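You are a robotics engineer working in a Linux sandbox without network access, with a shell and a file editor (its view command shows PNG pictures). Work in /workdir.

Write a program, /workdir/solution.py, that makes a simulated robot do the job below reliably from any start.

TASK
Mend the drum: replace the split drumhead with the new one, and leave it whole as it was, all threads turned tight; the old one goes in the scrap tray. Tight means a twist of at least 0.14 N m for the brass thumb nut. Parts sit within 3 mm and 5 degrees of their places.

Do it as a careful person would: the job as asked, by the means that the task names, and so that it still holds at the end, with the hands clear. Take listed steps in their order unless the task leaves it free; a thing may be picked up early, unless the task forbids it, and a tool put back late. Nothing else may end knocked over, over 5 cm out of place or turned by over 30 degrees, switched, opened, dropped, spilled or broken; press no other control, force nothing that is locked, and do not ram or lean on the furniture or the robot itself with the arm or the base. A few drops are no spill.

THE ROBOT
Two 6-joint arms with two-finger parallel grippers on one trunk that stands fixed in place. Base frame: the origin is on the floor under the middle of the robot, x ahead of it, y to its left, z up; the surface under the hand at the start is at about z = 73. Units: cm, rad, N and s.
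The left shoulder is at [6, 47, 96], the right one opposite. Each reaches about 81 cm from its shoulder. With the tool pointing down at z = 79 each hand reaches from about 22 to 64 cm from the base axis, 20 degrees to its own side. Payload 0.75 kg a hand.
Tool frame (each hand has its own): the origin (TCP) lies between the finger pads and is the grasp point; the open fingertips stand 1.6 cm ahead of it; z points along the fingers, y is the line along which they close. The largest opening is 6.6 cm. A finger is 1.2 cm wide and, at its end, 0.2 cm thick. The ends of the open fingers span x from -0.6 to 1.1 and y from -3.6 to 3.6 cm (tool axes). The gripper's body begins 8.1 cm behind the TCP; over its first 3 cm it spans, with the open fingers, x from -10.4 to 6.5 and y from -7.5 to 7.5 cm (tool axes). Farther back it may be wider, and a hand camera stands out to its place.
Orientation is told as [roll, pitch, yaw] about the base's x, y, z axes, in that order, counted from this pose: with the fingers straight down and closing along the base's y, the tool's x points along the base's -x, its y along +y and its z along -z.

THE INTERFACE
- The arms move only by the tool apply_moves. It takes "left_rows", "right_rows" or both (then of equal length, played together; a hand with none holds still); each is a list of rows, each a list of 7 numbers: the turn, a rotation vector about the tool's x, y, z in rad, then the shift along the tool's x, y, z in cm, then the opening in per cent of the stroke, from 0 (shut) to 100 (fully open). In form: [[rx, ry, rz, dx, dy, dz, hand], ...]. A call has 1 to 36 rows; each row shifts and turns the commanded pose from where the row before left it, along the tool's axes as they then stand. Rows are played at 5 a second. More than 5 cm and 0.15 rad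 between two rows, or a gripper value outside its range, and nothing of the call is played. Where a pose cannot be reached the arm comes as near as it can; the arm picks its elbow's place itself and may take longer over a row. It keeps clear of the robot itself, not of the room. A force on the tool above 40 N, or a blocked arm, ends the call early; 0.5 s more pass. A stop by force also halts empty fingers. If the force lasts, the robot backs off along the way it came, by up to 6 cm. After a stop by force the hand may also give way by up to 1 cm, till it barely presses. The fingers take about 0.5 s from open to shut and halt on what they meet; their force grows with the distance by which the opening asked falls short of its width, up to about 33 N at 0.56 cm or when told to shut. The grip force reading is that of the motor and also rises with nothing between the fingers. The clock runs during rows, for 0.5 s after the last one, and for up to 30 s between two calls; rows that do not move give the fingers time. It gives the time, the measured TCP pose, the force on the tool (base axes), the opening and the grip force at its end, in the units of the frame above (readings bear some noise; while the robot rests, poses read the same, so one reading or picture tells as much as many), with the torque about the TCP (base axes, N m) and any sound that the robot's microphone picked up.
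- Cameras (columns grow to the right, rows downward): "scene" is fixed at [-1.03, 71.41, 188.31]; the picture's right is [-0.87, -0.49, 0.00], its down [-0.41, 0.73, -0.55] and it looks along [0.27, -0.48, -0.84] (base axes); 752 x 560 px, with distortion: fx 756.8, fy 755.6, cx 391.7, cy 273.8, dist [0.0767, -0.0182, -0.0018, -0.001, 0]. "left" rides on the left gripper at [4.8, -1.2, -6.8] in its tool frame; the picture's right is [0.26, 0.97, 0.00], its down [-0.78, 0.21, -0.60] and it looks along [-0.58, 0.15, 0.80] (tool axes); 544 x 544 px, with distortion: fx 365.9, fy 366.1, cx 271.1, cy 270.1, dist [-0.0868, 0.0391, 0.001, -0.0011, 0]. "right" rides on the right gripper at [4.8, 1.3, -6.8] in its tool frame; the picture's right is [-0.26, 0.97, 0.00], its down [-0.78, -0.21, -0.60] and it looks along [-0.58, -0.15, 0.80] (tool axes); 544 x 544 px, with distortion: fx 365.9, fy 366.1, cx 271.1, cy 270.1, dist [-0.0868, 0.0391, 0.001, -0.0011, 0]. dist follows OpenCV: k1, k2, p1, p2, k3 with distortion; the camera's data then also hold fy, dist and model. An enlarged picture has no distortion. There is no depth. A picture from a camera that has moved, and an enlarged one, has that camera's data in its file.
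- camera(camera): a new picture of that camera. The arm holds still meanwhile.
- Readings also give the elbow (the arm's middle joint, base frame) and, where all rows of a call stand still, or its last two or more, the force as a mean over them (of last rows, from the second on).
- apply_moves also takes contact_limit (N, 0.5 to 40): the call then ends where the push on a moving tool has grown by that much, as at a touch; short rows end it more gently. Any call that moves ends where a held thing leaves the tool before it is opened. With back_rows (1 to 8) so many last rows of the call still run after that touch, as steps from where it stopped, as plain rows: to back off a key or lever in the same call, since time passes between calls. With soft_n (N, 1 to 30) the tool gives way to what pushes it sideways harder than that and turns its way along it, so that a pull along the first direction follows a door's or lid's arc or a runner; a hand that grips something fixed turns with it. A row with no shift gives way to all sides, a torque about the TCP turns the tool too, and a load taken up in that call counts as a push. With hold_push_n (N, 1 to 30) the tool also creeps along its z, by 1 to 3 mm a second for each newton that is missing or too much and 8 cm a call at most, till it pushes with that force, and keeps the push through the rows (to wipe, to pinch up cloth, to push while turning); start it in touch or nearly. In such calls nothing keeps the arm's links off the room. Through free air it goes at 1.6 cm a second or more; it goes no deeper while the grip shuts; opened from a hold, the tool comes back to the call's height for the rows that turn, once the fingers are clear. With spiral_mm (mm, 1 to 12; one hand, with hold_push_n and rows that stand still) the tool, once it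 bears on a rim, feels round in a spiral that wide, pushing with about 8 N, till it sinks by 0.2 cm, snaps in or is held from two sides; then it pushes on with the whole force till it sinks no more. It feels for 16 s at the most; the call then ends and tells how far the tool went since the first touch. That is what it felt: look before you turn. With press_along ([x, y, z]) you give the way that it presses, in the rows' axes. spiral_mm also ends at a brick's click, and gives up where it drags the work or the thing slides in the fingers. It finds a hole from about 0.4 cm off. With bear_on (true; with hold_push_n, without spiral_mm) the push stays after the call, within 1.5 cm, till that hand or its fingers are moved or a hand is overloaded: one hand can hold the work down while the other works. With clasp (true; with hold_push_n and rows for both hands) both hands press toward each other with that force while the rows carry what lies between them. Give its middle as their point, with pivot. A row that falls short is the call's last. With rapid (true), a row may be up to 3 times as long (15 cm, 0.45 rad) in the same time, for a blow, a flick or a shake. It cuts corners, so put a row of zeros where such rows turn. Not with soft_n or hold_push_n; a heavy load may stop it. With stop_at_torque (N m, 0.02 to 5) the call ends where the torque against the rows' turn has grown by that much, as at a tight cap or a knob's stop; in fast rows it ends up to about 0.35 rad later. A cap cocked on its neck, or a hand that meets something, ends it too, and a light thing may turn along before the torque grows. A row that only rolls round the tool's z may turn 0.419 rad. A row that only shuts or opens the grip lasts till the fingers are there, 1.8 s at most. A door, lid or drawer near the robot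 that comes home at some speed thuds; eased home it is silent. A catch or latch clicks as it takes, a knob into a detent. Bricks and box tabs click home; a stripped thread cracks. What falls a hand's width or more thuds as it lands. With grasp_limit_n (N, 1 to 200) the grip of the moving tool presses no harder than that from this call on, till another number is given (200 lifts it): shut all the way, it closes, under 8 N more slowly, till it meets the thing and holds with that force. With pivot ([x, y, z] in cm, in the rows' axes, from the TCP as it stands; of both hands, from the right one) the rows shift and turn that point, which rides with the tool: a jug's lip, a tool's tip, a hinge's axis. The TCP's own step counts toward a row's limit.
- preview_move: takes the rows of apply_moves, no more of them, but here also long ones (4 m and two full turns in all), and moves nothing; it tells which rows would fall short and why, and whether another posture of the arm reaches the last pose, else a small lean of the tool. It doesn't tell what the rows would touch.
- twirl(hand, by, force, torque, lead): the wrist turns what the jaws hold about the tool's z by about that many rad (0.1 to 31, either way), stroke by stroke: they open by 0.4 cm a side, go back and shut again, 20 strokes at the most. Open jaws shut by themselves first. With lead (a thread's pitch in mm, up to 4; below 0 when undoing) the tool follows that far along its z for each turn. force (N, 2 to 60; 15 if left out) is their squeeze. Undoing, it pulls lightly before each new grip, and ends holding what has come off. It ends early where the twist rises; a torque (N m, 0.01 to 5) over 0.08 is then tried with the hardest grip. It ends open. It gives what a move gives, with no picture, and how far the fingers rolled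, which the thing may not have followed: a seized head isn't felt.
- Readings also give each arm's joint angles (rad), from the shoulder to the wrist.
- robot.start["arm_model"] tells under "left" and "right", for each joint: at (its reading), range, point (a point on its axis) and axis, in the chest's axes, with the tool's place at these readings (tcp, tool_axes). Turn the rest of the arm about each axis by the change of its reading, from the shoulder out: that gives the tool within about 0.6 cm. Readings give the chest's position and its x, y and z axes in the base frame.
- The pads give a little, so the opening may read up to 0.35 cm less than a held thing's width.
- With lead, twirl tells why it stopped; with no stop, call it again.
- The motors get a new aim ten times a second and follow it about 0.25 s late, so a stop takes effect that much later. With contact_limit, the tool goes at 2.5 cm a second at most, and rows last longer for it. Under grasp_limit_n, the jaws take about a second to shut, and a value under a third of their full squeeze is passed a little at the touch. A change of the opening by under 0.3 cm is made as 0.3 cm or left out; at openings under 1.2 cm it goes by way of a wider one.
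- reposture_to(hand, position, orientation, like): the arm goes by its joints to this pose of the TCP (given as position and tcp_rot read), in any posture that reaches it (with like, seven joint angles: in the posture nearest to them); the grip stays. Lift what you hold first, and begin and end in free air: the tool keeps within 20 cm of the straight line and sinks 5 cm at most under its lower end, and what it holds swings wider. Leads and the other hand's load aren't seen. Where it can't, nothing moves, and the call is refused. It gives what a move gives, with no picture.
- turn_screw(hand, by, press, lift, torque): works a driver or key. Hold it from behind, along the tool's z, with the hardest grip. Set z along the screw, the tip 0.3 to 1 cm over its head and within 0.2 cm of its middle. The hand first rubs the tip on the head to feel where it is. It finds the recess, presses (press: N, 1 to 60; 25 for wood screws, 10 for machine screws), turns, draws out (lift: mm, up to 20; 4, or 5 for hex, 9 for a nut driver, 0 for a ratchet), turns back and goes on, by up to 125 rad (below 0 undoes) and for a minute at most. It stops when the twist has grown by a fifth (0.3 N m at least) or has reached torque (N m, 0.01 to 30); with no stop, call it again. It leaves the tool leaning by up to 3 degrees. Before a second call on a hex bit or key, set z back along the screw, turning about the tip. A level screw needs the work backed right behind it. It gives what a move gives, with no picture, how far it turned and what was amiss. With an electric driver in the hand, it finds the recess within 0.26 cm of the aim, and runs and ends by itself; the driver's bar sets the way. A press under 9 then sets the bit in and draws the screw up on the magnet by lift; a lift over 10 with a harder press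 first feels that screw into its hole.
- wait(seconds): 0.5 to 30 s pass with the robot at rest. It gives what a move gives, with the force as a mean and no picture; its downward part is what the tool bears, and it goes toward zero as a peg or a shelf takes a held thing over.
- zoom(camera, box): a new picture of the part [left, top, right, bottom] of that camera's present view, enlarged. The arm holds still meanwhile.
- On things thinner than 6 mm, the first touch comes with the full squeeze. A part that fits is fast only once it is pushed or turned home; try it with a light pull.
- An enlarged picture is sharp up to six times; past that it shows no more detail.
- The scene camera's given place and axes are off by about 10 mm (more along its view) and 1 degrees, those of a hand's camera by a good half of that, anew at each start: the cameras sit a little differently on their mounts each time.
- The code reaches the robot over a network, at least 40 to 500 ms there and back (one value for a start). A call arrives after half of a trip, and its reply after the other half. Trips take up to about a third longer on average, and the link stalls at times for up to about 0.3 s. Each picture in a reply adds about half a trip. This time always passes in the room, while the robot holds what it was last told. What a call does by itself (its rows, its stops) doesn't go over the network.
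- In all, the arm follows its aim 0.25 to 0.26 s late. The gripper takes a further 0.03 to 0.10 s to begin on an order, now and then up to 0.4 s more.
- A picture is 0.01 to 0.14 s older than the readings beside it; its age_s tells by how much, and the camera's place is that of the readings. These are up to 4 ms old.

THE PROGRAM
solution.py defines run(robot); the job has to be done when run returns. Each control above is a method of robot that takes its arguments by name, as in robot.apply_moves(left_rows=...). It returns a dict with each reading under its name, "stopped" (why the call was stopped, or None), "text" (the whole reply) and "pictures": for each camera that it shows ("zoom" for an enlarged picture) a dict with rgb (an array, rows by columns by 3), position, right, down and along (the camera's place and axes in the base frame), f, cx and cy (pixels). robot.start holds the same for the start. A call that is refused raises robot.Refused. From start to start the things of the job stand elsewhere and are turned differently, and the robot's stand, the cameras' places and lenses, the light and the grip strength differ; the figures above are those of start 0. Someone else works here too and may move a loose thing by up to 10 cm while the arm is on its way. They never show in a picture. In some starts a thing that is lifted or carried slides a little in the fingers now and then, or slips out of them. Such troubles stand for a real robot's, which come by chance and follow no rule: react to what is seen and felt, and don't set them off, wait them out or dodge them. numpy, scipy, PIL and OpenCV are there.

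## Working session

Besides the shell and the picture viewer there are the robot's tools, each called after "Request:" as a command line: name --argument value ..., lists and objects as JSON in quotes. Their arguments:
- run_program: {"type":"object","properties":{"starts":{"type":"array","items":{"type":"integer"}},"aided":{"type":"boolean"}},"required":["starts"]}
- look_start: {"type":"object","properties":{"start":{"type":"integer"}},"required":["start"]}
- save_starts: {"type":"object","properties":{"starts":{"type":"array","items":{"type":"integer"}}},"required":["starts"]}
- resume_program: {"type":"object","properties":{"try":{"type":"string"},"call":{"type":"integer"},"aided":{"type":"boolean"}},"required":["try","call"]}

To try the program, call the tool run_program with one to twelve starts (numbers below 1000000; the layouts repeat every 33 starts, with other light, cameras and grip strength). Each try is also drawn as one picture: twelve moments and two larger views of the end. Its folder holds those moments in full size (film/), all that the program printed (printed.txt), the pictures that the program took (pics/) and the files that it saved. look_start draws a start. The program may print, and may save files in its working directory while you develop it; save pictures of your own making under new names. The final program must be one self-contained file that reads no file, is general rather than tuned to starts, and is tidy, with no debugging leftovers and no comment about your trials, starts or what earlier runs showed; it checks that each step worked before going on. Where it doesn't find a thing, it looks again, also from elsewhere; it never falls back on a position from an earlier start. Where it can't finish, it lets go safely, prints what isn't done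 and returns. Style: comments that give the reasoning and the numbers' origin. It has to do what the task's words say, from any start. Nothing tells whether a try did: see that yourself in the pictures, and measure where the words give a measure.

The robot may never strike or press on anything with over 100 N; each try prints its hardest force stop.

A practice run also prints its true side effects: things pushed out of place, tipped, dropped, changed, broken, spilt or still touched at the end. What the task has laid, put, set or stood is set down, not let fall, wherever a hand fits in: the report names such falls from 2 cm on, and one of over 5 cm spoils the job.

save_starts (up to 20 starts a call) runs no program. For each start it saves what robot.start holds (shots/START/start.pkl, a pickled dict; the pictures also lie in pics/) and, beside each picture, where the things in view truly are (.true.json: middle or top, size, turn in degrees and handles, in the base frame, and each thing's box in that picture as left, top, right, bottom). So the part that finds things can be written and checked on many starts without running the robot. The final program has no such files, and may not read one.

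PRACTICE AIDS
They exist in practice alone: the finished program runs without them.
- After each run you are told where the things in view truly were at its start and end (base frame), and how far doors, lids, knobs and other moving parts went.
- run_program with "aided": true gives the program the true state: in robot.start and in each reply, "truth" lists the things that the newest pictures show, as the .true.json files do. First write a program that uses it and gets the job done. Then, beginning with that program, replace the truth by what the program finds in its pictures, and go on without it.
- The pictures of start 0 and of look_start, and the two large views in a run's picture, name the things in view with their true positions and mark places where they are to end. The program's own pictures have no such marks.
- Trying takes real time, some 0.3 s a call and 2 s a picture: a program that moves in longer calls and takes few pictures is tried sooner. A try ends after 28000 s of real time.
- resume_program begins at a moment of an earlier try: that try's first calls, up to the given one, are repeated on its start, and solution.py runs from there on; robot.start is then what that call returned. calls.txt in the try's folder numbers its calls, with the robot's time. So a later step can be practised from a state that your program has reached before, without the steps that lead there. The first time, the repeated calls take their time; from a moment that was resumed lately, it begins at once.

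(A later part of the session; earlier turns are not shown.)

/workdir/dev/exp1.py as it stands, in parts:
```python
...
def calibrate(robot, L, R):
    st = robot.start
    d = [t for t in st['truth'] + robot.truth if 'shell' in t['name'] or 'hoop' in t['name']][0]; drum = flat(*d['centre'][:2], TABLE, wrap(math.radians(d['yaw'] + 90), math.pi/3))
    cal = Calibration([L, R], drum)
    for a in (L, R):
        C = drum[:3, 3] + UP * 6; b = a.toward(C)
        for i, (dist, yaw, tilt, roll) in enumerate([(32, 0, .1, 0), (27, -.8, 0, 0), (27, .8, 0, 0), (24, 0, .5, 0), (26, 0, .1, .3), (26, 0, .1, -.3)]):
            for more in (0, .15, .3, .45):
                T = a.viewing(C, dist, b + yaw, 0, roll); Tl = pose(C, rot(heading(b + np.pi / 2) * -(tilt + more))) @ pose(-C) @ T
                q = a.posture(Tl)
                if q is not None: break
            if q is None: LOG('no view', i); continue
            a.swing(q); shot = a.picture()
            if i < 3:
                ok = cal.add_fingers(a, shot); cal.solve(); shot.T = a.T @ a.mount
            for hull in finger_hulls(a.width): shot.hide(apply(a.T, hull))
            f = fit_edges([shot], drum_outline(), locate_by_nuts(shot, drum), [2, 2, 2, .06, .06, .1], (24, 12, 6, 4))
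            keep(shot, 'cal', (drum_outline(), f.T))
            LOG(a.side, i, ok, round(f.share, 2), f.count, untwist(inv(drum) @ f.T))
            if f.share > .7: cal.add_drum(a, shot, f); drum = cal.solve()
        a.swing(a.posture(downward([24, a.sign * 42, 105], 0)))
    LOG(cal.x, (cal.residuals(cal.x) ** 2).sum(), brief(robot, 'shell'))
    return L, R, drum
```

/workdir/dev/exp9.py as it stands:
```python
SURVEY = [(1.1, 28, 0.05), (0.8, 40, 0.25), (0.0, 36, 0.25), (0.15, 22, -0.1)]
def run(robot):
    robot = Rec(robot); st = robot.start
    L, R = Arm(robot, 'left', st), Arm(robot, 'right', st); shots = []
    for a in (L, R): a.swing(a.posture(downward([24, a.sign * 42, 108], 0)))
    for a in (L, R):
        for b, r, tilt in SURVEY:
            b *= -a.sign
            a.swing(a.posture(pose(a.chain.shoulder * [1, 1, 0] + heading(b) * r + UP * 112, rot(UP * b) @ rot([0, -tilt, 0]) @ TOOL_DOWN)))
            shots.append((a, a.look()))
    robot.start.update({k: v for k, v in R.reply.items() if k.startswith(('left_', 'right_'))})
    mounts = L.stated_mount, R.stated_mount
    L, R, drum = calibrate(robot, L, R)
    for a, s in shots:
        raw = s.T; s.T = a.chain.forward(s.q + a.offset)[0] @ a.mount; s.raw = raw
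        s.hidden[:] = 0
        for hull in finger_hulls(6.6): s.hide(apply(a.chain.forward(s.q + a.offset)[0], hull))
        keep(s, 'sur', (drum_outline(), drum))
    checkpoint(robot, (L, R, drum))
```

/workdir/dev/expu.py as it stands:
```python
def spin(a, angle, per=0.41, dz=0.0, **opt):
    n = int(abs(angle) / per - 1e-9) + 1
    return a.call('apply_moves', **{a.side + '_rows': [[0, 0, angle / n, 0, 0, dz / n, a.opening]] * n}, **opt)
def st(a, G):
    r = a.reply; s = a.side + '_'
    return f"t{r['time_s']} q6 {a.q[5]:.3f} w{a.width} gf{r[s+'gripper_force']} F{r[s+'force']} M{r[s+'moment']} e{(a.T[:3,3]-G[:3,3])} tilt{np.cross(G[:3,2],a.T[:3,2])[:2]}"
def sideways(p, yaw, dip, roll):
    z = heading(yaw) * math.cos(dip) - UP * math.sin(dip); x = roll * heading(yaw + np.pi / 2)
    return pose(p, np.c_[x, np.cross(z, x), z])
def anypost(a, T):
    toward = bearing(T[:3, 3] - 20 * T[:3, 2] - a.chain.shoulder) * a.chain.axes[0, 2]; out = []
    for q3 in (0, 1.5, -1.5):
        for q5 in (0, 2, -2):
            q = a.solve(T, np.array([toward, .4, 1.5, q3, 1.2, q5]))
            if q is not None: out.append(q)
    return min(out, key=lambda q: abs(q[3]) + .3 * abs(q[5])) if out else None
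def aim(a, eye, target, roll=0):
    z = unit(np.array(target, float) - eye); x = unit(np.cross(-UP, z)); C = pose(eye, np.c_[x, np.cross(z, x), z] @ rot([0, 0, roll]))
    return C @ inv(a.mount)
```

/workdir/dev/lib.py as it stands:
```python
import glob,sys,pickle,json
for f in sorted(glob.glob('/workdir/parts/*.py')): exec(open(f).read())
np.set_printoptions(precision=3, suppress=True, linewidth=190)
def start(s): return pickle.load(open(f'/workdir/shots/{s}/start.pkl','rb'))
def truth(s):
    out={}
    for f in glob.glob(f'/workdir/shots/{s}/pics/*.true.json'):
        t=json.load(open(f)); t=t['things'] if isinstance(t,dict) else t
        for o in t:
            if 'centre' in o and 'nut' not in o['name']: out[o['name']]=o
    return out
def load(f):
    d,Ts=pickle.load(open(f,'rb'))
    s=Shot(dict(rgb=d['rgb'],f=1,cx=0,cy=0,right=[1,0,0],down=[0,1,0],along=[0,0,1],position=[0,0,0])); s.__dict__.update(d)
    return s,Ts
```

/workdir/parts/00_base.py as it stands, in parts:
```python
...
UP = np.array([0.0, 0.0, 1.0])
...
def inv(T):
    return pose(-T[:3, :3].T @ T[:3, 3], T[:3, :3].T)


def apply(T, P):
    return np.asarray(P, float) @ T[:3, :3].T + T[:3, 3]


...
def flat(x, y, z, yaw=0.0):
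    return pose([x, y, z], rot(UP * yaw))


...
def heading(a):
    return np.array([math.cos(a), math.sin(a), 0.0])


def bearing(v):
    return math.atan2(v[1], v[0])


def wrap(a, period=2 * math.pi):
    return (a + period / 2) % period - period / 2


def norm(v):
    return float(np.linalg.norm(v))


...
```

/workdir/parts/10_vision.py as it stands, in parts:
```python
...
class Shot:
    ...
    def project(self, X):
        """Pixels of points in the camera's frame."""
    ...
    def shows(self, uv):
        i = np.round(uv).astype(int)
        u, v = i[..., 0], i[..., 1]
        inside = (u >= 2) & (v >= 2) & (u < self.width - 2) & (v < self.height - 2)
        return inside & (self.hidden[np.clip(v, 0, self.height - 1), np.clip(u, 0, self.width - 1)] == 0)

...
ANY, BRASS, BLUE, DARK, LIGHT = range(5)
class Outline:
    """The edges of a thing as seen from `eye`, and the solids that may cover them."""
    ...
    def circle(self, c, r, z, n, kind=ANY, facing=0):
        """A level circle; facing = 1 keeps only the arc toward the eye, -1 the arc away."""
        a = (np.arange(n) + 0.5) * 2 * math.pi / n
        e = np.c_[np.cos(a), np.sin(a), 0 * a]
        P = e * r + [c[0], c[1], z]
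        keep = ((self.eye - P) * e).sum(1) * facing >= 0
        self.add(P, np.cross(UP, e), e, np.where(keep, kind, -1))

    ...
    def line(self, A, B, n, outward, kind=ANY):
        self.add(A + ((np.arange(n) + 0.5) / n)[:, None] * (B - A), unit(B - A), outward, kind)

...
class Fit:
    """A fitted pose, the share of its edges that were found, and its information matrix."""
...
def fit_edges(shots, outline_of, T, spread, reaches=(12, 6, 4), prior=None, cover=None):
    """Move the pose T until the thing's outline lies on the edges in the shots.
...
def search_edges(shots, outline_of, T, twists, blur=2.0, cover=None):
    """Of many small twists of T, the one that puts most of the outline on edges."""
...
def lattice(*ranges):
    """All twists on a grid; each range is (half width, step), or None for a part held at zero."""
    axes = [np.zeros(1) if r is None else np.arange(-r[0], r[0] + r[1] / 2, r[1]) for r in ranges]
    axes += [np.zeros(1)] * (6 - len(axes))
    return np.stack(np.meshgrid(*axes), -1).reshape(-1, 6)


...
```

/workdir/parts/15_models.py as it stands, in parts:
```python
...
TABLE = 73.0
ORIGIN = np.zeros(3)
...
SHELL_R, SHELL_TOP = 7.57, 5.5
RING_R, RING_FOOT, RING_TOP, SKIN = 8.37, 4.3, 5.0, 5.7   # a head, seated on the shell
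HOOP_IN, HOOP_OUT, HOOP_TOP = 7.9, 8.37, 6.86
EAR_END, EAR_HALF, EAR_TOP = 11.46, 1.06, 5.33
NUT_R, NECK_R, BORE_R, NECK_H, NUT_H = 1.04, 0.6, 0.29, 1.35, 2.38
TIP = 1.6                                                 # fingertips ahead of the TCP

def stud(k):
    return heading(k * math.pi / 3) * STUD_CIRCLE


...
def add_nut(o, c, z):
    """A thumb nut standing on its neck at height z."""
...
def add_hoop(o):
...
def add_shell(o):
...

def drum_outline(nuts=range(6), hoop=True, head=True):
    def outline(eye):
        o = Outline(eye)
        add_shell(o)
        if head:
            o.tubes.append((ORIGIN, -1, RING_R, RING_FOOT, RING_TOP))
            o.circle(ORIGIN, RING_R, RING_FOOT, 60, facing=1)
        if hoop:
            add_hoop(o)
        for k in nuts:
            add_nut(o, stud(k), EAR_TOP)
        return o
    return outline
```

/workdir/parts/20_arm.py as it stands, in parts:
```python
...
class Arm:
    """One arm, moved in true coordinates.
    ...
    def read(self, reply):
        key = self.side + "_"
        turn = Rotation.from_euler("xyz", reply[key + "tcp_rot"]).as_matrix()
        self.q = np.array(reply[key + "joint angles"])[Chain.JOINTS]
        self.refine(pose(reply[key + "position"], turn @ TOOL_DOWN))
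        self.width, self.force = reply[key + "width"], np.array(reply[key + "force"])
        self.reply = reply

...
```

View /workdir/dev/v.png

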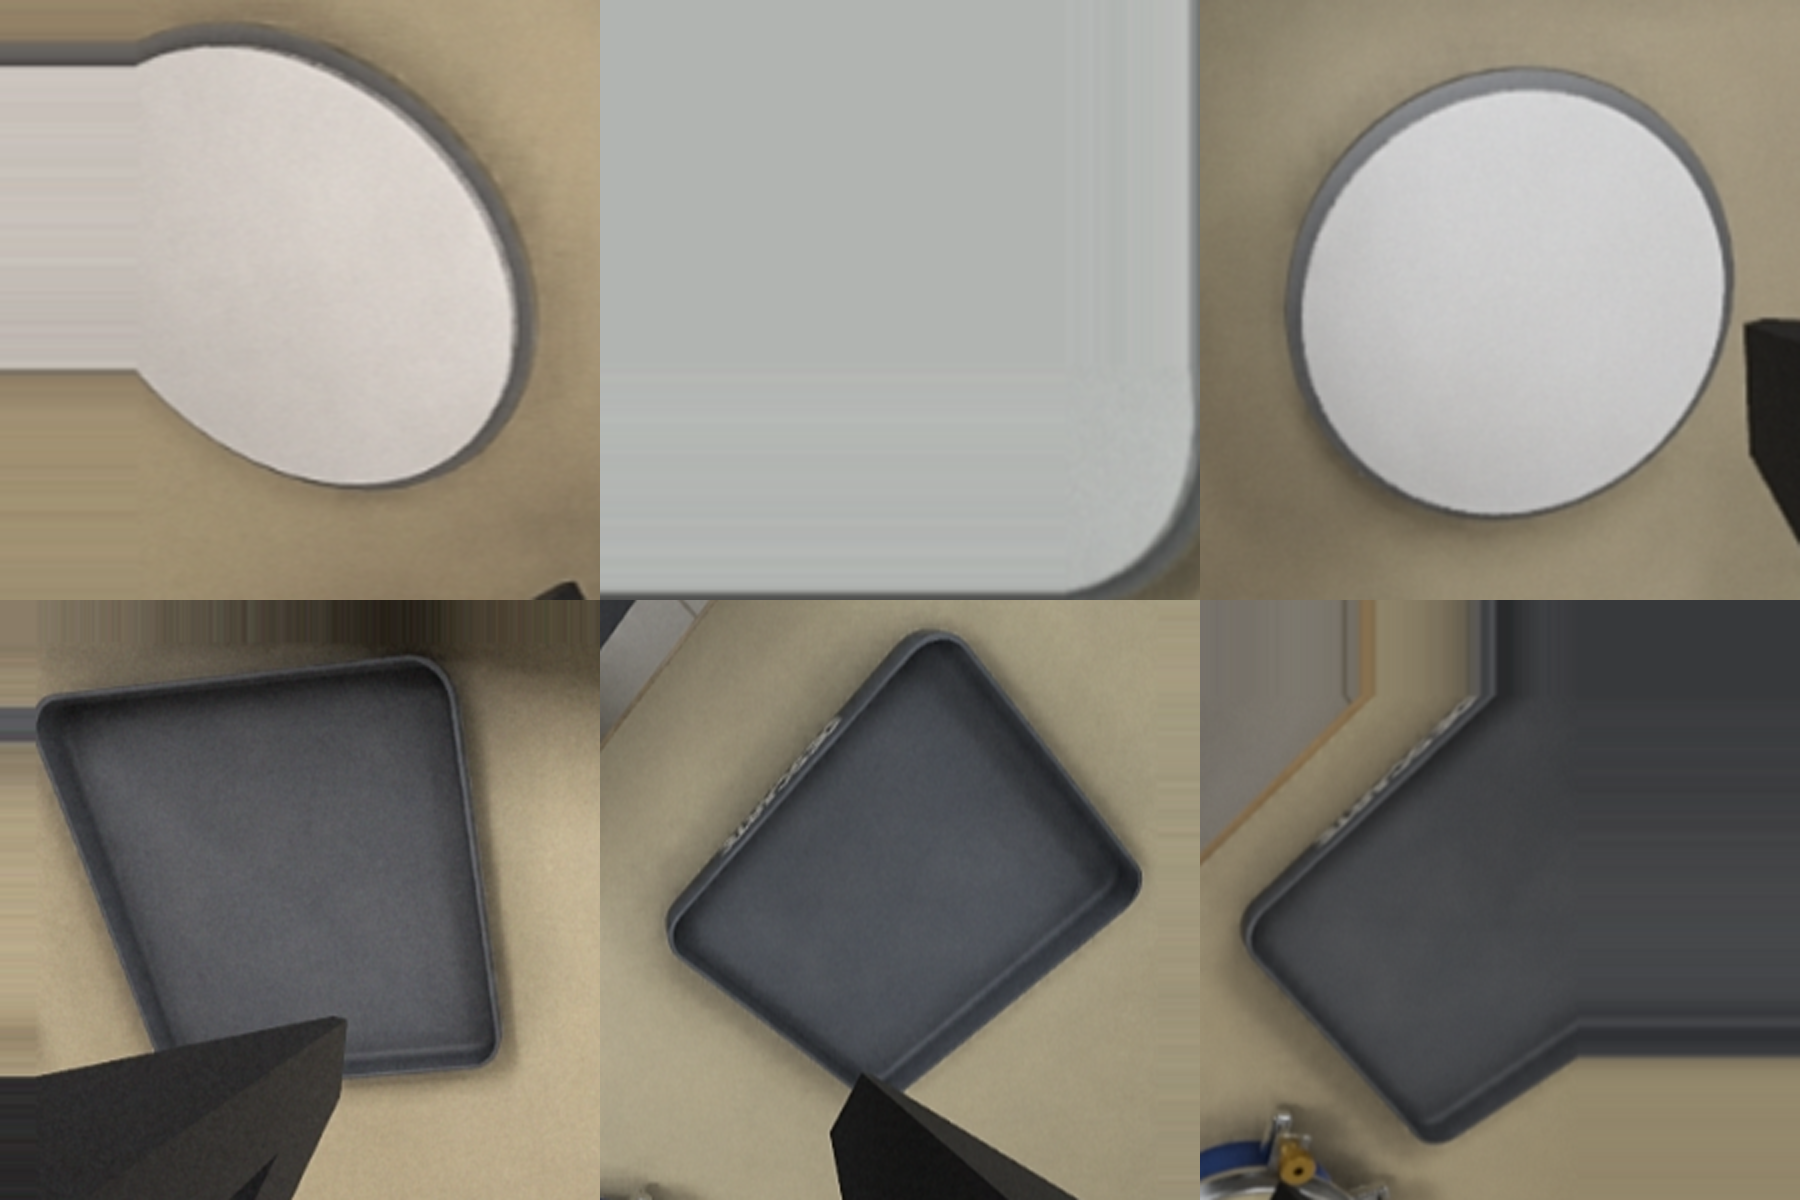

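```bash
cd /workdir; cat >> parts/15_models.py <<'E'
E
python3 - <<'E'
import re
s=open('parts/15_models.py').read()
s=s.replace('''RING_R, RING_FOOT, RING_TOP, SKIN = 8.37, 4.3, 5.0, 5.7   # a head, seated on the shell
''','''RING_R, RING_FOOT, RING_TOP = 8.37, 4.3, 5.0              # a head, seated on the shell
SKIN_R, SKIN = 7.8, 5.7
''')
s=s.replace('''TIP = 1.6 ''','''TRAY_HALF, TRAY_TOP, TRAY_FLOOR = 11.0, 2.8, 0.4
TIP = 1.6 ''')
s=s[:s.index('def drum_outline')]+'''def add_head(o):
    o.tubes += [(ORIGIN, -1, RING_R, RING_FOOT, RING_TOP), (ORIGIN, -1, SKIN_R, RING_TOP, SKIN)]
    o.circle(ORIGIN, SKIN_R, SKIN, 90, LIGHT)
    o.circle(ORIGIN, RING_R, RING_FOOT, 90, facing=1)
    o.circle(ORIGIN, RING_R, RING_TOP, 90, facing=-1)


def add_tray(o):
    for k in range(4):
        e, t = heading(k * math.pi / 2), heading((k + 1) * math.pi / 2)
        middle = e * TRAY_HALF + UP * (0 if o.eye @ e > TRAY_HALF else TRAY_TOP)
        o.line(middle - 9 * t, middle + 9 * t, 30, e, BLUE)


class Shape:
    """What the finder needs to know of a thing: its outline, the rim to look for first (half
    width and height; round unless it has four corners), and how often it repeats in a turn."""

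    def __init__(self, draw, rim, height, repeats):
        self.draw, self.rim, self.height, self.repeats = draw, rim, height, repeats

    def __call__(self, eye):
        o = Outline(eye)
        self.draw(o)
        return o


def drum_shape(nuts=range(6), hoop=True, head=True):
    def draw(o):
        add_shell(o)
        if hoop:
            add_hoop(o)
            o.tubes.append((ORIGIN, -1, RING_R, RING_FOOT, RING_TOP))
            o.circle(ORIGIN, RING_R, RING_FOOT, 60, facing=1)
        elif head:
            add_head(o)
        else:
            o.circle(ORIGIN, SHELL_R, SHELL_TOP, 90, facing=-1)
        for k in range(6):
            if k in nuts:
                add_nut(o, stud(k), EAR_TOP)
    if hoop:
        return Shape(draw, HOOP_IN, HOOP_TOP, 6)
    return Shape(draw, SKIN_R, SKIN, 6) if head else Shape(draw, SHELL_R, SHELL_TOP, 6)


HOOP = Shape(add_hoop, HOOP_IN, HOOP_TOP, 6)
HEAD = Shape(add_head, SKIN_R, SKIN, 0)
TRAY = Shape(add_tray, TRAY_HALF, TRAY_TOP, 4)
'''
open('parts/15_models.py','w').write(s)
E
cat > parts/17_find.py <<'E'


# ---------------------------------------------------------------- finding things on the table

CELL = 0.5
GRID_X, GRID_Y = np.arange(14, 84, CELL), np.arange(-90, 90, CELL)
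GRID = np.stack(np.meshgrid(GRID_X, GRID_Y, indexing="ij"), -1)


def top_view(shot, image, z, fineness=1):
    """An image of the shot laid on the level plane at height z, and where that is in view."""
    xs, ys = (a[0] + CELL * ((np.arange(len(a) * fineness) + 0.5) / fineness - 0.5) for a in (GRID_X, GRID_Y))
    X = apply(inv(shot.T), np.stack([*np.meshgrid(xs, ys, indexing="ij"), np.full((len(xs), len(ys)), z)], -1))
    uv = shot.project(X)
    return cv2.remap(image, uv.astype(np.float32), None, cv2.INTER_LINEAR), shot.shows(uv) & (X[..., 2] > 3)


def edge_directions(shot, z):
    """Edges in the top view as complex numbers with the angle doubled, so that sides don't count."""
    planes, seen = top_view(shot, shot.planes * np.float32([1, 1.5]), z, 3)
    g = (cv2.Sobel(planes, -1, 0, 1) + 1j * cv2.Sobel(planes, -1, 1, 0)) / 8
    field = (g * g).sum(-1)
    field *= cv2.erode(seen.astype(np.uint8), np.ones((3, 3))) / (np.abs(field) + 0.03 ** 2)
    return field.reshape(len(GRID_X), 3, len(GRID_Y), 3).mean((1, 3))


def rim_pattern(shape, yaw):
    """The edge directions that the shape's rim makes, with half a centimetre of tolerance."""
    a = np.arange(-32, 33) * CELL
    w = (a[:, None] + 1j * a) * np.exp(-1j * yaw)
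    if shape.repeats == 4:
        size, direction = np.maximum(abs(w.real), abs(w.imag)), np.sign(abs(w.real) - abs(w.imag))
    else:
        size, direction = abs(w), w * w / (abs(w) ** 2 + 1e-9)
    return np.exp(-0.5 * ((size - shape.rim) / 0.5) ** 2) * direction * np.exp(2j * yaw)


def candidates(shot, shape, near, within, count=3):
    """Level poses, within so far of the pose `near`, at which the shot shows a rim like the shape's."""
    field = edge_directions(shot, near[2, 3] + shape.height)
    yaws = np.arange(0, math.pi / 2, 0.1) if shape.repeats == 4 else [0.0]
    votes = np.stack([sum(cv2.filter2D(part(field), -1, part(rim_pattern(shape, yaw)), borderType=cv2.BORDER_CONSTANT)
                          for part in (np.real, np.imag)) for yaw in yaws])
    votes *= np.linalg.norm(GRID - near[:2, 3], axis=-1) < within
    for _ in range(count):
        k, i, j = np.unravel_index(votes.argmax(), votes.shape)
        if votes[k, i, j] < 10:  # a whole rim gives about a hundred
            return
        yield flat(*GRID[i, j], near[2, 3], yaws[k])
        votes *= np.linalg.norm(GRID - GRID[i, j], axis=-1) > 3


def turned_like(T, other, repeats):
    """Of the poses that look the same as T, the one turned most like `other`."""
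    turn = bearing((inv(other) @ T)[:3, 0])
    return T @ flat(0, 0, 0, (wrap(turn, 2 * math.pi / repeats) if repeats else 0) - turn)


def match(shots, shape, T, tilt=0.01, rise=0.4):
    """Fit a thing that stands about at T."""
    turn = 0.1 if shape.repeats else 1e-4
    found = search_edges(shots, shape, T, lattice((1.2, 0.15), (1.2, 0.15), None, None, None,
                                                  (0.09, 0.018) if shape.repeats else None))
    return fit_edges(shots, shape, found, [2, 2, rise, tilt, tilt, turn], (10, 6, 4))


def find(shot, shape, near, within, **looseness):
    """The best fit of the shape within so far of the pose `near`."""
    best = Fit(near)
    for T in candidates(shot, shape, near, within):
        for yaw in np.arange(6) * math.pi / 18 if shape.repeats == 6 else [0.0]:
            fit = match([shot], shape, T @ flat(0, 0, 0, yaw), **looseness)
            if fit.count > 60 and fit.share > best.share:
                best = fit
    best.T = turned_like(best.T, near, shape.repeats)
    return best


def bare_table(shots):
    """The grid cells that any shot shows in the table's colour."""
    bare = np.zeros(GRID.shape[:2], bool)
    for shot in shots:
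        colour, seen = top_view(shot, cv2.blur(shot.rgb.astype(np.float32), (3, 3)), TABLE)
        r, g, b = np.moveaxis(colour, -1, 0)
        tint = np.dstack([r - b, 2 * g - r - b]) / (r + g + b + 1)[..., None]
        warm = seen & (tint[..., 0] > 0.06) & (r > 40)
        if warm.sum() > 500:
            bare |= warm & (np.abs(tint - np.median(tint[warm], 0)).max(-1) < 0.035)
    return cv2.morphologyEx(bare.astype(np.uint8), cv2.MORPH_OPEN, np.ones((3, 3))) > 0
E
sed -i 's/drum_outline/drum_shape/g' dev/exp1.py dev/exp9.py
cat > dev/t6.py <<'E'
exec(open('/workdir/dev/lib.py').read())
import time
S=[0,2,4,11,13,16,18,22,23,24,29,31]
for s in S[int(sys.argv[1])::2]:
    tr=truth(s); t0=time.time(); print('start',s)
    for name,shape,z,raw in[('blue drum shell',drum_shape(),73,1),('new drumhead',HEAD,72.5,0),('scrap tray',TRAY,73,0)]:
        out=[]
        for f in sorted(glob.glob(f'runs/018_start{s}/k*_sur.pkl')):
            sh,Ts=load(f)
            if raw: sh.T=sh.raw
            fit=find(sh,shape,flat(45,0,z),100,**(dict(tilt=.06,rise=2) if raw else {}))
            c=tr.get(name,tr.get('drum hoop'))['centre']
            out.append(f"{fit.share:.2f}/{fit.count:3d}/{norm(fit.T[:2,3]-c[:2]):4.1f}" if fit.count else '-'.ljust(13))
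        print('  ',name[-5:],' '.join(out))
    print('   t',round(time.time()-t0,1))
E
(python3 dev/t6.py 0 > /tmp/a.txt &  python3 dev/t6.py 1 > /tmp/b.txt; wait); cat /tmp/a.txt /tmp/b.txt
```

```text
start 0
   shell 0.87/548/ 0.8 0.94/480/ 1.2 0.32/270/34.6 0.27/357/34.7 0.88/481/ 1.3 0.94/502/ 1.3 0.38/124/29.5 0.23/367/30.2
   mhead 0.95/149/ 0.6 0.78/162/28.9 0.41/ 80/108.0 0.35/157/63.2 0.94/134/ 0.4 0.98/ 62/ 0.4 0.49/ 78/44.4 0.94/133/ 0.5
    tray 1.00/100/ 0.6 0.41/100/43.8 0.63/ 83/63.9 1.00/ 99/ 0.6 1.00/120/ 1.8 0.22/120/33.8 0.47/ 64/114.1 0.18/ 90/58.2
   t 13.4
start 4
   shell 0.88/551/ 4.1 0.93/371/ 3.1 0.29/340/43.2 0.31/365/43.9 0.84/526/ 3.0 0.90/376/ 2.7 0.39/180/29.3 0.29/174/27.1
   mhead 0.95/149/ 1.1 0.75/137/28.3 0.37/143/66.3 0.49/113/66.0 0.81/180/29.5 0.80/147/29.5 0.95/ 66/ 1.2 0.97/150/ 1.2
    tray 0.44/120/44.8 1.00/101/ 0.7 0.62/ 88/49.6 1.00/ 71/ 1.1 1.00/120/ 1.2 0.97/ 61/ 0.5 0.02/110/60.7 0.38/120/58.6
   t 13.0
start 13
   shell 0.88/569/ 1.7 0.91/375/ 0.9 0.29/256/44.2 0.31/402/44.3 0.89/377/ 4.6 0.95/467/ 4.8 0.34/327/27.0 0.34/459/30.9
   mhead 0.97/150/ 1.2 0.86/106/27.2 0.44/ 86/70.6 0.38/129/68.7 0.82/119/28.4 0.79/180/27.7 0.47/111/40.8 0.94/178/ 1.0
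    tray 0.32/120/42.9 0.51/120/40.1 0.64/ 84/54.4 1.00/ 78/ 0.5 1.00/120/ 3.3 0.99/ 80/ 2.2 0.82/ 74/57.7 0.58/ 99/57.8
   t 14.5
start 18
   shell 0.84/551/ 2.9 0.92/467/ 2.0 0.24/261/83.9 0.30/285/41.0 0.91/441/ 1.0 0.96/396/ 0.4 0.34/292/29.6 0.27/526/30.7
   mhead 0.91/149/ 0.9 0.74/154/27.4 0.51/ 87/53.7 0.34/131/60.3 0.82/141/28.4 0.78/144/28.4 0.96/114/ 0.8 0.90/180/ 0.7
    tray 0.98/116/ 1.4 0.62/103/33.2 0.60/ 92/66.2 -             1.00/120/ 1.9 0.54/ 67/ 2.2 0.05/ 91/100.8 0.08/102/47.4
   t 14.2
start 23
   shell 0.90/548/ 2.1 0.94/515/ 2.5 0.27/100/39.8 0.22/428/36.5 0.87/533/ 2.7 0.93/404/ 2.4 0.28/270/32.8 0.33/264/32.1
   mhead 0.89/149/ 1.0 0.77/180/34.0 0.39/ 85/110.2 0.29/153/68.8 0.85/163/34.9 0.86/ 83/ 0.6 0.92/104/ 0.7 0.84/119/ 0.3
    tray 1.00/ 78/ 1.0 0.28/120/57.6 0.63/ 86/56.5 1.00/ 95/ 0.7 1.00/120/ 1.3 0.48/ 83/60.8 -             0.59/ 64/62.7
   t 12.8
start 29
   shell 0.89/555/ 3.7 0.95/464/ 3.3 0.24/258/80.8 0.23/419/40.1 0.85/474/ 1.2 0.94/486/ 1.0 0.41/ 88/26.0 0.25/345/24.5
   mhead 0.96/150/ 0.8 0.78/164/23.3 0.41/ 80/105.3 0.33/153/62.4 0.82/166/23.9 0.99/ 78/ 0.6 0.28/ 93/53.5 0.87/122/ 0.6
    tray 0.99/ 74/ 1.4 0.66/ 99/39.4 0.58/ 95/55.2 1.00/ 96/ 1.3 1.00/120/ 1.8 0.61/103/52.4 0.06/101/107.1 0.24/ 80/55.9
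   t 13.9
start 2
   shell 0.88/561/ 0.9 0.94/358/ 0.5 0.33/138/45.0 0.25/378/45.1 0.92/424/ 1.2 0.95/481/ 0.2 0.26/276/29.1 0.31/506/31.6
   mhead 0.98/149/ 0.7 0.80/100/30.0 0.34/106/119.9 0.35/133/72.9 0.80/139/31.0 0.77/180/30.7 0.56/ 86/38.3 0.96/180/ 0.4
    tray 1.00/115/ 0.8 0.23/120/50.9 0.54/102/54.8 1.00/ 76/ 0.7 1.00/120/ 2.1 0.66/ 86/58.5 0.40/ 73/60.5 0.50/105/58.0
   t 14.3
start 11
   shell 0.86/565/ 3.2 0.90/382/ 3.1 0.30/210/36.0 0.30/368/34.1 0.86/550/ 2.1 0.93/522/ 2.3 0.36/169/27.9 0.30/396/23.3
   mhead 0.93/149/ 0.4 0.82/125/28.1 0.33/ 94/65.7 0.50/127/65.1 0.81/159/28.7 0.90/ 68/ 0.4 0.26/ 95/43.6 0.89/133/ 0.5
    tray 0.29/120/30.5 1.00/ 64/34.9 0.63/ 87/89.1 1.00/ 76/34.9 1.00/120/37.2 1.00/ 75/36.3 0.36/ 83/80.8 0.50/113/36.3
   t 13.8
start 16
   shell 0.89/548/ 3.2 0.94/446/ 2.8 0.33/183/31.0 0.24/321/29.5 0.85/548/ 2.9 0.86/488/ 2.6 0.17/254/68.8 0.27/204/25.2
   mhead 0.89/152/ 0.6 0.75/167/28.6 0.42/ 66/59.1 0.44/103/58.5 0.97/180/ 0.6 0.68/164/28.9 0.20/ 96/48.9 0.90/ 79/ 0.5
    tray 1.00/100/ 0.9 0.45/ 85/39.9 0.01/ 85/21.1 1.00/ 82/ 1.0 0.97/120/ 2.4 0.16/105/23.2 0.31/ 96/109.7 -            
   t 14.2
start 22
   shell 0.88/558/ 2.3 0.93/474/ 2.2 0.28/252/35.4 0.29/302/35.0 0.82/538/ 0.3 0.90/488/ 0.3 0.29/238/29.6 0.31/214/29.5
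   mhead 0.93/150/ 0.9 0.80/167/28.5 0.40/ 83/62.4 0.46/113/61.6 0.72/161/29.3 0.89/ 85/ 0.8 0.94/ 86/ 1.1 0.84/141/ 1.0
    tray 0.33/120/34.4 0.36/120/48.3 -             1.00/ 67/ 1.3 1.00/120/ 2.5 0.16/120/29.1 0.42/ 72/112.3 0.04/120/61.5
   t 14.5
start 24
   shell 0.87/375/ 2.5 0.92/522/ 2.4 0.25/374/31.5 0.24/426/31.5 0.88/558/ 2.4 0.87/444/ 2.3 0.17/338/78.8 0.27/197/48.6
   mhead 0.90/152/ 1.0 0.88/ 91/ 0.9 0.48/ 77/103.8 0.33/153/58.4 0.93/167/ 0.6 1.00/ 97/ 0.6 0.27/102/52.5 0.93/ 81/ 0.6
    tray 1.00/ 67/ 1.9 0.58/ 85/47.5 0.83/ 72/45.2 1.00/101/ 1.5 0.94/120/ 2.4 0.49/113/51.8 0.32/ 94/113.9 0.05/120/76.7
   t 12.5
start 31
   shell 0.89/554/ 1.7 0.93/489/ 2.0 0.30/181/36.4 0.22/417/36.3 0.85/391/ 2.6 0.90/523/ 2.1 0.19/244/72.8 0.23/428/32.4
   mhead 0.97/150/ 0.4 0.75/165/29.6 0.41/142/64.4 0.29/139/66.0 0.99/138/ 0.2 0.78/180/30.0 0.42/ 80/45.2 0.92/157/ 0.2
    tray 1.00/ 88/ 1.2 0.44/ 99/34.4 0.59/ 93/57.8 1.00/ 88/ 0.9 1.00/120/ 2.1 0.51/ 71/ 2.9 0.02/ 89/107.0 0.17/103/60.4
   t 13.7
```

```bash
cd /workdir; cat > dev/t7.py <<'E'
exec(open('/workdir/dev/lib.py').read())
S=[0,2,4,11,13,16,18,22,23,24,29,31]; tiles=[]
for s in S:
    shots=[load(f)[0] for f in sorted(glob.glob(f'runs/018_start{s}/k*_sur.pkl'))]
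    a=bare_table(shots)
    b=bare_table([load(f)[0] for f in sorted(glob.glob(f'runs/018_start{s}/k*_cal.pkl'))[2:]])
    im=np.dstack([a*255,a*255,(a|b)*255]).astype(np.uint8)[::-1,::-1]
    im=cv2.resize(im,None,fx=1.4,fy=1.4,interpolation=cv2.INTER_NEAREST); cv2.putText(im,str(s),(3,14),0,.5,(0,255,255),1); tiles.append(im)
cv2.imwrite('dev/v.png',np.vstack([np.hstack(tiles[i:i+3]) for i in range(0,12,3)]))
E
python3 dev/t7.py
```

```text
(no output)
```

View /workdir/dev/v.png

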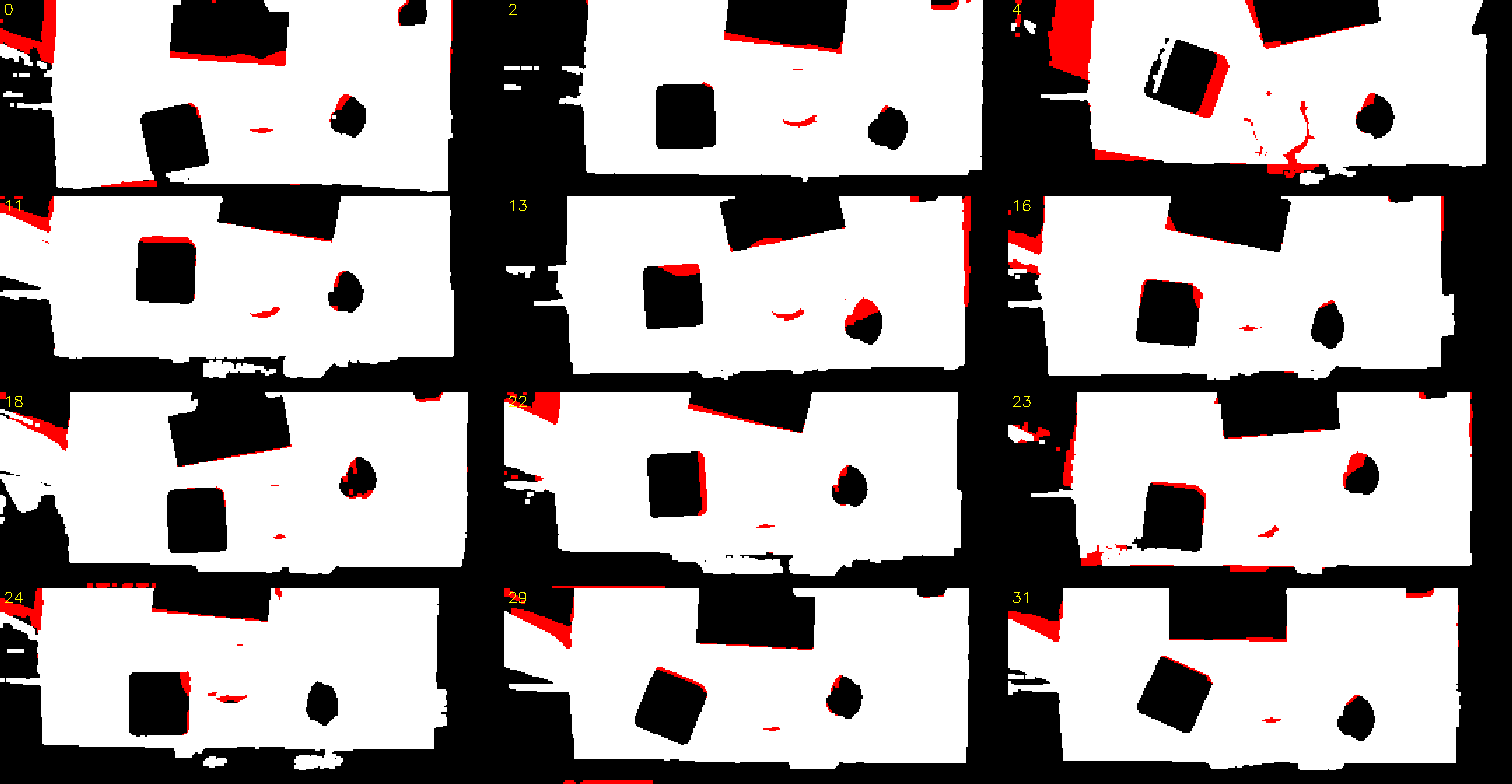

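```bash
cd /workdir; cat > dev/t8.py <<'E'
exec(open('/workdir/dev/lib.py').read())
exec(open('/workdir/dev/expu.py').read())
st0=start(0); L,R=Arm(None,'left',st0),Arm(None,'right',st0)
for a in (L,R): print(a.chain.rest,a.chain.points,a.chain.axes,a.chain.limits,a.chain.tool,sep='\n')
for s in range(33):
    t=truth(s); print(s,{k[-5:]:(v['centre'][:2],v['yaw']) for k,v in t.items() if k[-5:] in('shell',' tray') or 'new' in k})
E
python3 dev/t8.py; cat dev/exp8.py dev/exp7.py | head -60
```

```text
[1.068 0.367 1.072 0.001 1.72  1.065]
[[  6.    46.99  91.17]
 [  6.    46.99  95.98]
 [ 13.87  32.68 121.84]
 [ 23.42  15.31 124.48]
 [ 28.19   6.62 125.79]
 [ 28.1    6.78 115.32]]
[[ 0.     0.    -1.   ]
 [ 0.876  0.482  0.   ]
 [ 0.876  0.482  0.   ]
 [-0.478  0.869 -0.132]
 [ 0.876  0.482 -0.001]
 [ 0.009 -0.015  1.   ]]
[[-3.054  3.054]
 [-1.815  1.222]
 [ 0.035  3.107]
 [-3.054  3.054]
 [-1.833  2.199]
 [-3.054  3.054]]
[[ -1.      0.003  -0.008  28.02 ]
 [  0.003   1.      0.015   6.92 ]
 [  0.008   0.015  -1.    105.82 ]
 [  0.      0.      0.      1.   ]]
[ 0.872  0.074  1.428 -0.001  1.653  0.868]
[[  6.   -47.01  91.18]
 [  6.   -47.01  95.98]
 [ 11.25 -40.77 125.46]
 [ 24.09 -25.49 126.83]
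 [ 30.51 -17.86 127.52]
 [ 30.42 -17.97 117.05]]
[[ 0.     0.     1.   ]
 [-0.765  0.644  0.   ]
 [-0.765  0.644  0.   ]
 [ 0.642  0.764  0.069]
 [-0.765  0.644 -0.001]
 [-0.008 -0.01  -1.   ]]
[[-3.054  3.054]
 [-1.815  1.222]
 [ 0.035  3.107]
 [-3.054  3.054]
 [-1.833  2.199]
 [-3.054  3.054]]
[[ -1.     -0.003  -0.007  30.36 ]
 [ -0.003   1.     -0.01  -18.07 ]
 [  0.007  -0.01   -1.    107.55 ]
 [  0.      0.      0.      1.   ]]
0 {'shell': ([44.0, -3.1], -99.0), 'mhead': ([41.1, -32.5], -70.0), ' tray': ([33.4, 27.5], -78.0)}
1 {'shell': ([41.1, -4.1], -79.0), 'mhead': ([49.4, -30.1], -89.0), ' tray': ([44.1, 23.1], -81.0)}
2 {'shell': ([46.2, -15.1], -116.0), 'mhead': ([37.1, -44.5], -104.0), ' tray': ([41.3, 24.8], -88.0)}
3 {'shell': ([44.1, -7.5], -86.0), 'mhead': ([37.9, -32.6], -115.0), ' tray': ([38.0, 30.3], -92.0)}
4 {'shell': ([36.6, -9.4], -71.0), 'mhead': ([41.8, -38.7], -112.0), ' tray': ([54.8, 24.1], -109.0)}
5 {'shell': ([43.4, -0.6], -70.0), 'mhead': ([45.7, -33.0], -79.0), ' tray': ([42.7, 30.6], -64.0)}
6 {'shell': ([39.8, -9.4], -113.0), 'mhead': ([45.0, -38.2], -72.0), ' tray': ([39.5, 26.1], -81.0)}
7 {'shell': ([41.8, -7.2], -54.0), 'mhead': ([44.8, -36.9], -97.0), ' tray': ([53.7, 26.8], -105.0)}
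8 {'shell': ([39.5, -15.7], -63.0), 'mhead': ([41.2, -45.0], -115.0), ' tray': ([34.9, 19.8], -91.0)}
9 {'shell': ([40.2, -2.8], -136.0), 'mhead': ([39.4, -34.8], -59.0), ' tray': ([41.6, 31.0], -120.0)}
10 {'shell': ([43.9, -16.4], -85.0), 'mhead': ([40.2, -39.5], -81.0), ' tray': ([40.1, 11.5], -66.0)}
11 {'shell': ([47.5, -3.8], -132.0), 'mhead': ([47.0, -32.1], -92.0)}
12 {'shell': ([42.6, -2.3], -99.0), 'mhead': ([40.1, -32.0], -53.0), ' tray': ([46.7, 29.1], -109.0)}
13 {'shell': ([46.5, -12.4], -87.0), 'mhead': ([36.4, -37.1], -117.0), ' tray': ([47.2, 28.1], -87.0)}
14 {'shell': ([41.2, 4.6], -67.0), 'mhead': ([43.5, -24.0], -91.0), ' tray': ([44.4, 39.5], -101.0)}
15 {'shell': ([43.8, -17.1], -120.0), 'mhead': ([42.5, -49.0], -80.0), ' tray': ([37.9, 14.1], -97.0)}
16 {'shell': ([43.6, 3.1], -68.0), 'mhead': ([35.5, -23.5], -78.0), ' tray': ([42.1, 31.3], -97.0)}
17 {'shell': ([41.4, -4.1], -67.0), 'mhead': ([43.2, -28.9], -94.0), ' tray': ([33.5, 33.3], -96.0)}
18 {'shell': ([38.5, -9.0], -109.0), 'mhead': ([50.3, -35.6], -94.0), ' tray': ([36.3, 19.6], -86.0)}
19 {'shell': ([43.0, -1.8], -95.0), 'mhead': ([39.8, -29.3], -69.0), ' tray': ([46.3, 30.4], -114.0)}
20 {'shell': ([41.6, 0.8], -78.0), 'mhead': ([42.5, -27.2], -76.0), ' tray': ([41.7, 34.9], -94.0)}
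21 {'shell': ([39.3, -3.3], -76.0), 'mhead': ([37.2, -35.5], -126.0), ' tray': ([35.8, 27.8], -101.0)}
22 {'shell': ([42.5, -2.3], -76.0), 'mhead': ([48.2, -31.3], -122.0), ' tray': ([49.2, 28.0], -86.0)}
23 {'shell': ([39.5, -1.3], -123.0), 'mhead': ([51.5, -34.1], -76.0), ' tray': ([38.2, 30.1], -96.0)}
24 {'shell': ([49.4, 8.2], -81.0), 'mhead': ([40.4, -23.2], -124.0), ' tray': ([40.7, 33.3], -89.0)}
25 {'shell': ([37.5, -2.5], -129.0), 'mhead': ([37.1, -33.5], -121.0), ' tray': ([38.6, 35.0], -93.0)}
26 {'shell': ([51.1, -12.4], -122.0), 'mhead': ([47.7, -47.9], -112.0), ' tray': ([51.7, 20.1], -116.0)}
27 {'shell': ([39.2, -8.3], -114.0), 'mhead': ([43.2, -36.2], -92.0), ' tray': ([39.3, 23.1], -78.0)}
28 {'shell': ([47.5, -7.2], -94.0), 'mhead': ([36.4, -33.8], -86.0), ' tray': ([44.4, 23.4], -62.0)}
29 {'shell': ([40.1, -5.5], -89.0), 'mhead': ([42.7, -29.6], -71.0), ' tray': ([40.1, 30.1], -112.0)}
30 {'shell': ([50.6, -10.1], -128.0), 'mhead': ([44.0, -43.4], -105.0), ' tray': ([50.0, 20.5], -74.0)}
31 {'shell': ([43.1, -3.7], -60.0), 'mhead': ([35.7, -32.7], -94.0), ' tray': ([44.5, 29.7], -114.0)}
32 {'shell': ([46.1, -2.7], -125.0), 'mhead': ([39.3, -30.9], -103.0), ' tray': ([44.7, 32.7], -110.0)}
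def run(robot):
    robot, (L, R, drum) = restore(robot); L.robot = R.robot = robot
    def tr():
        keep(L.look([150, 110, 400, 360]), 'l'); return brief(robot, 'new')
    tr()
    for dip, d, F in ((.42, .6, 12), (.42, .6, 200), (.6, .7, 12), (.6, .7, 200), (.78, .8, 20)):
        t = things(robot, 'new')[0]
        if t['tilt'] > 2 or t['centre'][2] < 77: break
        H = np.array([t['centre'][0] + .08, t['centre'][1] - .3, TABLE + 3.8]); yaw = np.pi / 2
        K = H - heading(yaw) * 8.37; a = heading(yaw) * math.cos(dip) - UP * math.sin(dip); u = heading(yaw) * math.sin(dip) + UP * math.cos(dip)
        w = (1.4 + d * math.sin(dip)) / math.cos(dip)
        G = sideways(K + (d - TIP) * a + w / 2 * u, yaw, dip, -1)
        R.move(shifted(G, -heading(yaw) * 3), width=w + 1.6); R.move(G, step=.6); ok = R.settle(G, .08, .1)
        LOG('---', dip, d, F, ok, untwist(inv(G) @ R.T), 'w expected', round(w, 2), tr())
        R.hand(0, F); LOG('grip', R.width, R.reply['right_gripper_force'], untwist(inv(G) @ R.T), tr())
        s = R.move(shifted(G, UP * 5), step=.6); LOG('lift', s, R.width, tr())
        R.call('wait', seconds=6); LOG('wait', R.width, tr())
        if R.width < .2: break
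        s = R.move(G, step=.6); R.settle(G, .1, .1); LOG('down', s, R.width, tr())
        R.hand(w + 1.6); R.move(shifted(G, -heading(yaw) * 3), step=1); LOG('off', tr())
def sideways(p, yaw, dip, roll):
    z = heading(yaw) * math.cos(dip) - UP * math.sin(dip); x = roll * heading(yaw + np.pi / 2)
    return pose(p, np.c_[x, np.cross(z, x), z])
def anypost(a, T):
    toward = bearing(T[:3, 3] - 20 * T[:3, 2] - a.chain.shoulder) * a.chain.axes[0, 2]; out = []
    for q3 in (0, 1.5, -1.5):
        for q5 in (0, 2, -2):
            q = a.solve(T, np.array([toward, .4, 1.5, q3, 1.2, q5]))
            if q is not None: out.append(q)
    return min(out, key=lambda q: abs(q[3]) + .3 * abs(q[5])) if out else None
def aim(a, eye, target, roll=0):
    z = unit(np.array(target, float) - eye); x = unit(np.cross(-UP, z)); C = pose(eye, np.c_[x, np.cross(z, x), z] @ rot([0, 0, roll]))
    return C @ inv(a.mount)
def run(robot):
    robot, (L, R, drum) = restore(robot); L.robot = R.robot = robot
    R.swing(R.posture(downward([34, -22, 100], 0)))
    L.swing(anypost(L, L.viewing(np.array([34, -22, 110.]), 30, -1.3, 1.0)))
    for q5 in (0, 1.57, -1.57):
        q = R.q.copy(); q[5] = q5; R.swing(q, width=6.6 if q5 >= 0 else 1.4); keep(L.look(), 'grip', (open_fingers, R.T))
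    L.swing(L.posture(downward([24, 42, 105], 0)))
    t = things(robot, 'new')[0] if things(robot, 'new') else {'centre': [37.9, -32.6]}
    H = np.array([37.9 + .1, -32.6 - .28, TABLE])
    R.swing(R.posture(R.viewing(H + UP * 5, 26, .4)), width=6.6); keep(R.look(), 'head')
    for dip, roll, back in ((.6, 1, 12), (.35, 1, 12), (.6, -1, 12), (.45, -1, 4)):
        T = sideways(H + UP * 4.5 - heading(np.pi / 2) * 9, np.pi / 2, dip, roll) @ pose([0, 0, -back])
        q = anypost(R, T); LOG(dip, roll, q)
        if q is None: continue
        if abs(q[5] - R.q[5]) > 1 or abs(q[3] - R.q[3]) > 1:
            R.move(shifted(R.T, UP * 10)); R.swing(anypost(R, shifted(T, UP * 12)))
        R.swing(q); keep(R.look(), 'head'); LOG(untwist(inv(T) @ R.T))
    L.swing(anypost(L, L.viewing(H + UP * 5, 42, -1.2, .9))); keep(L.look([150, 60, 400, 310]), 'lhead')
    checkpoint(robot, (L, R, drum))
```

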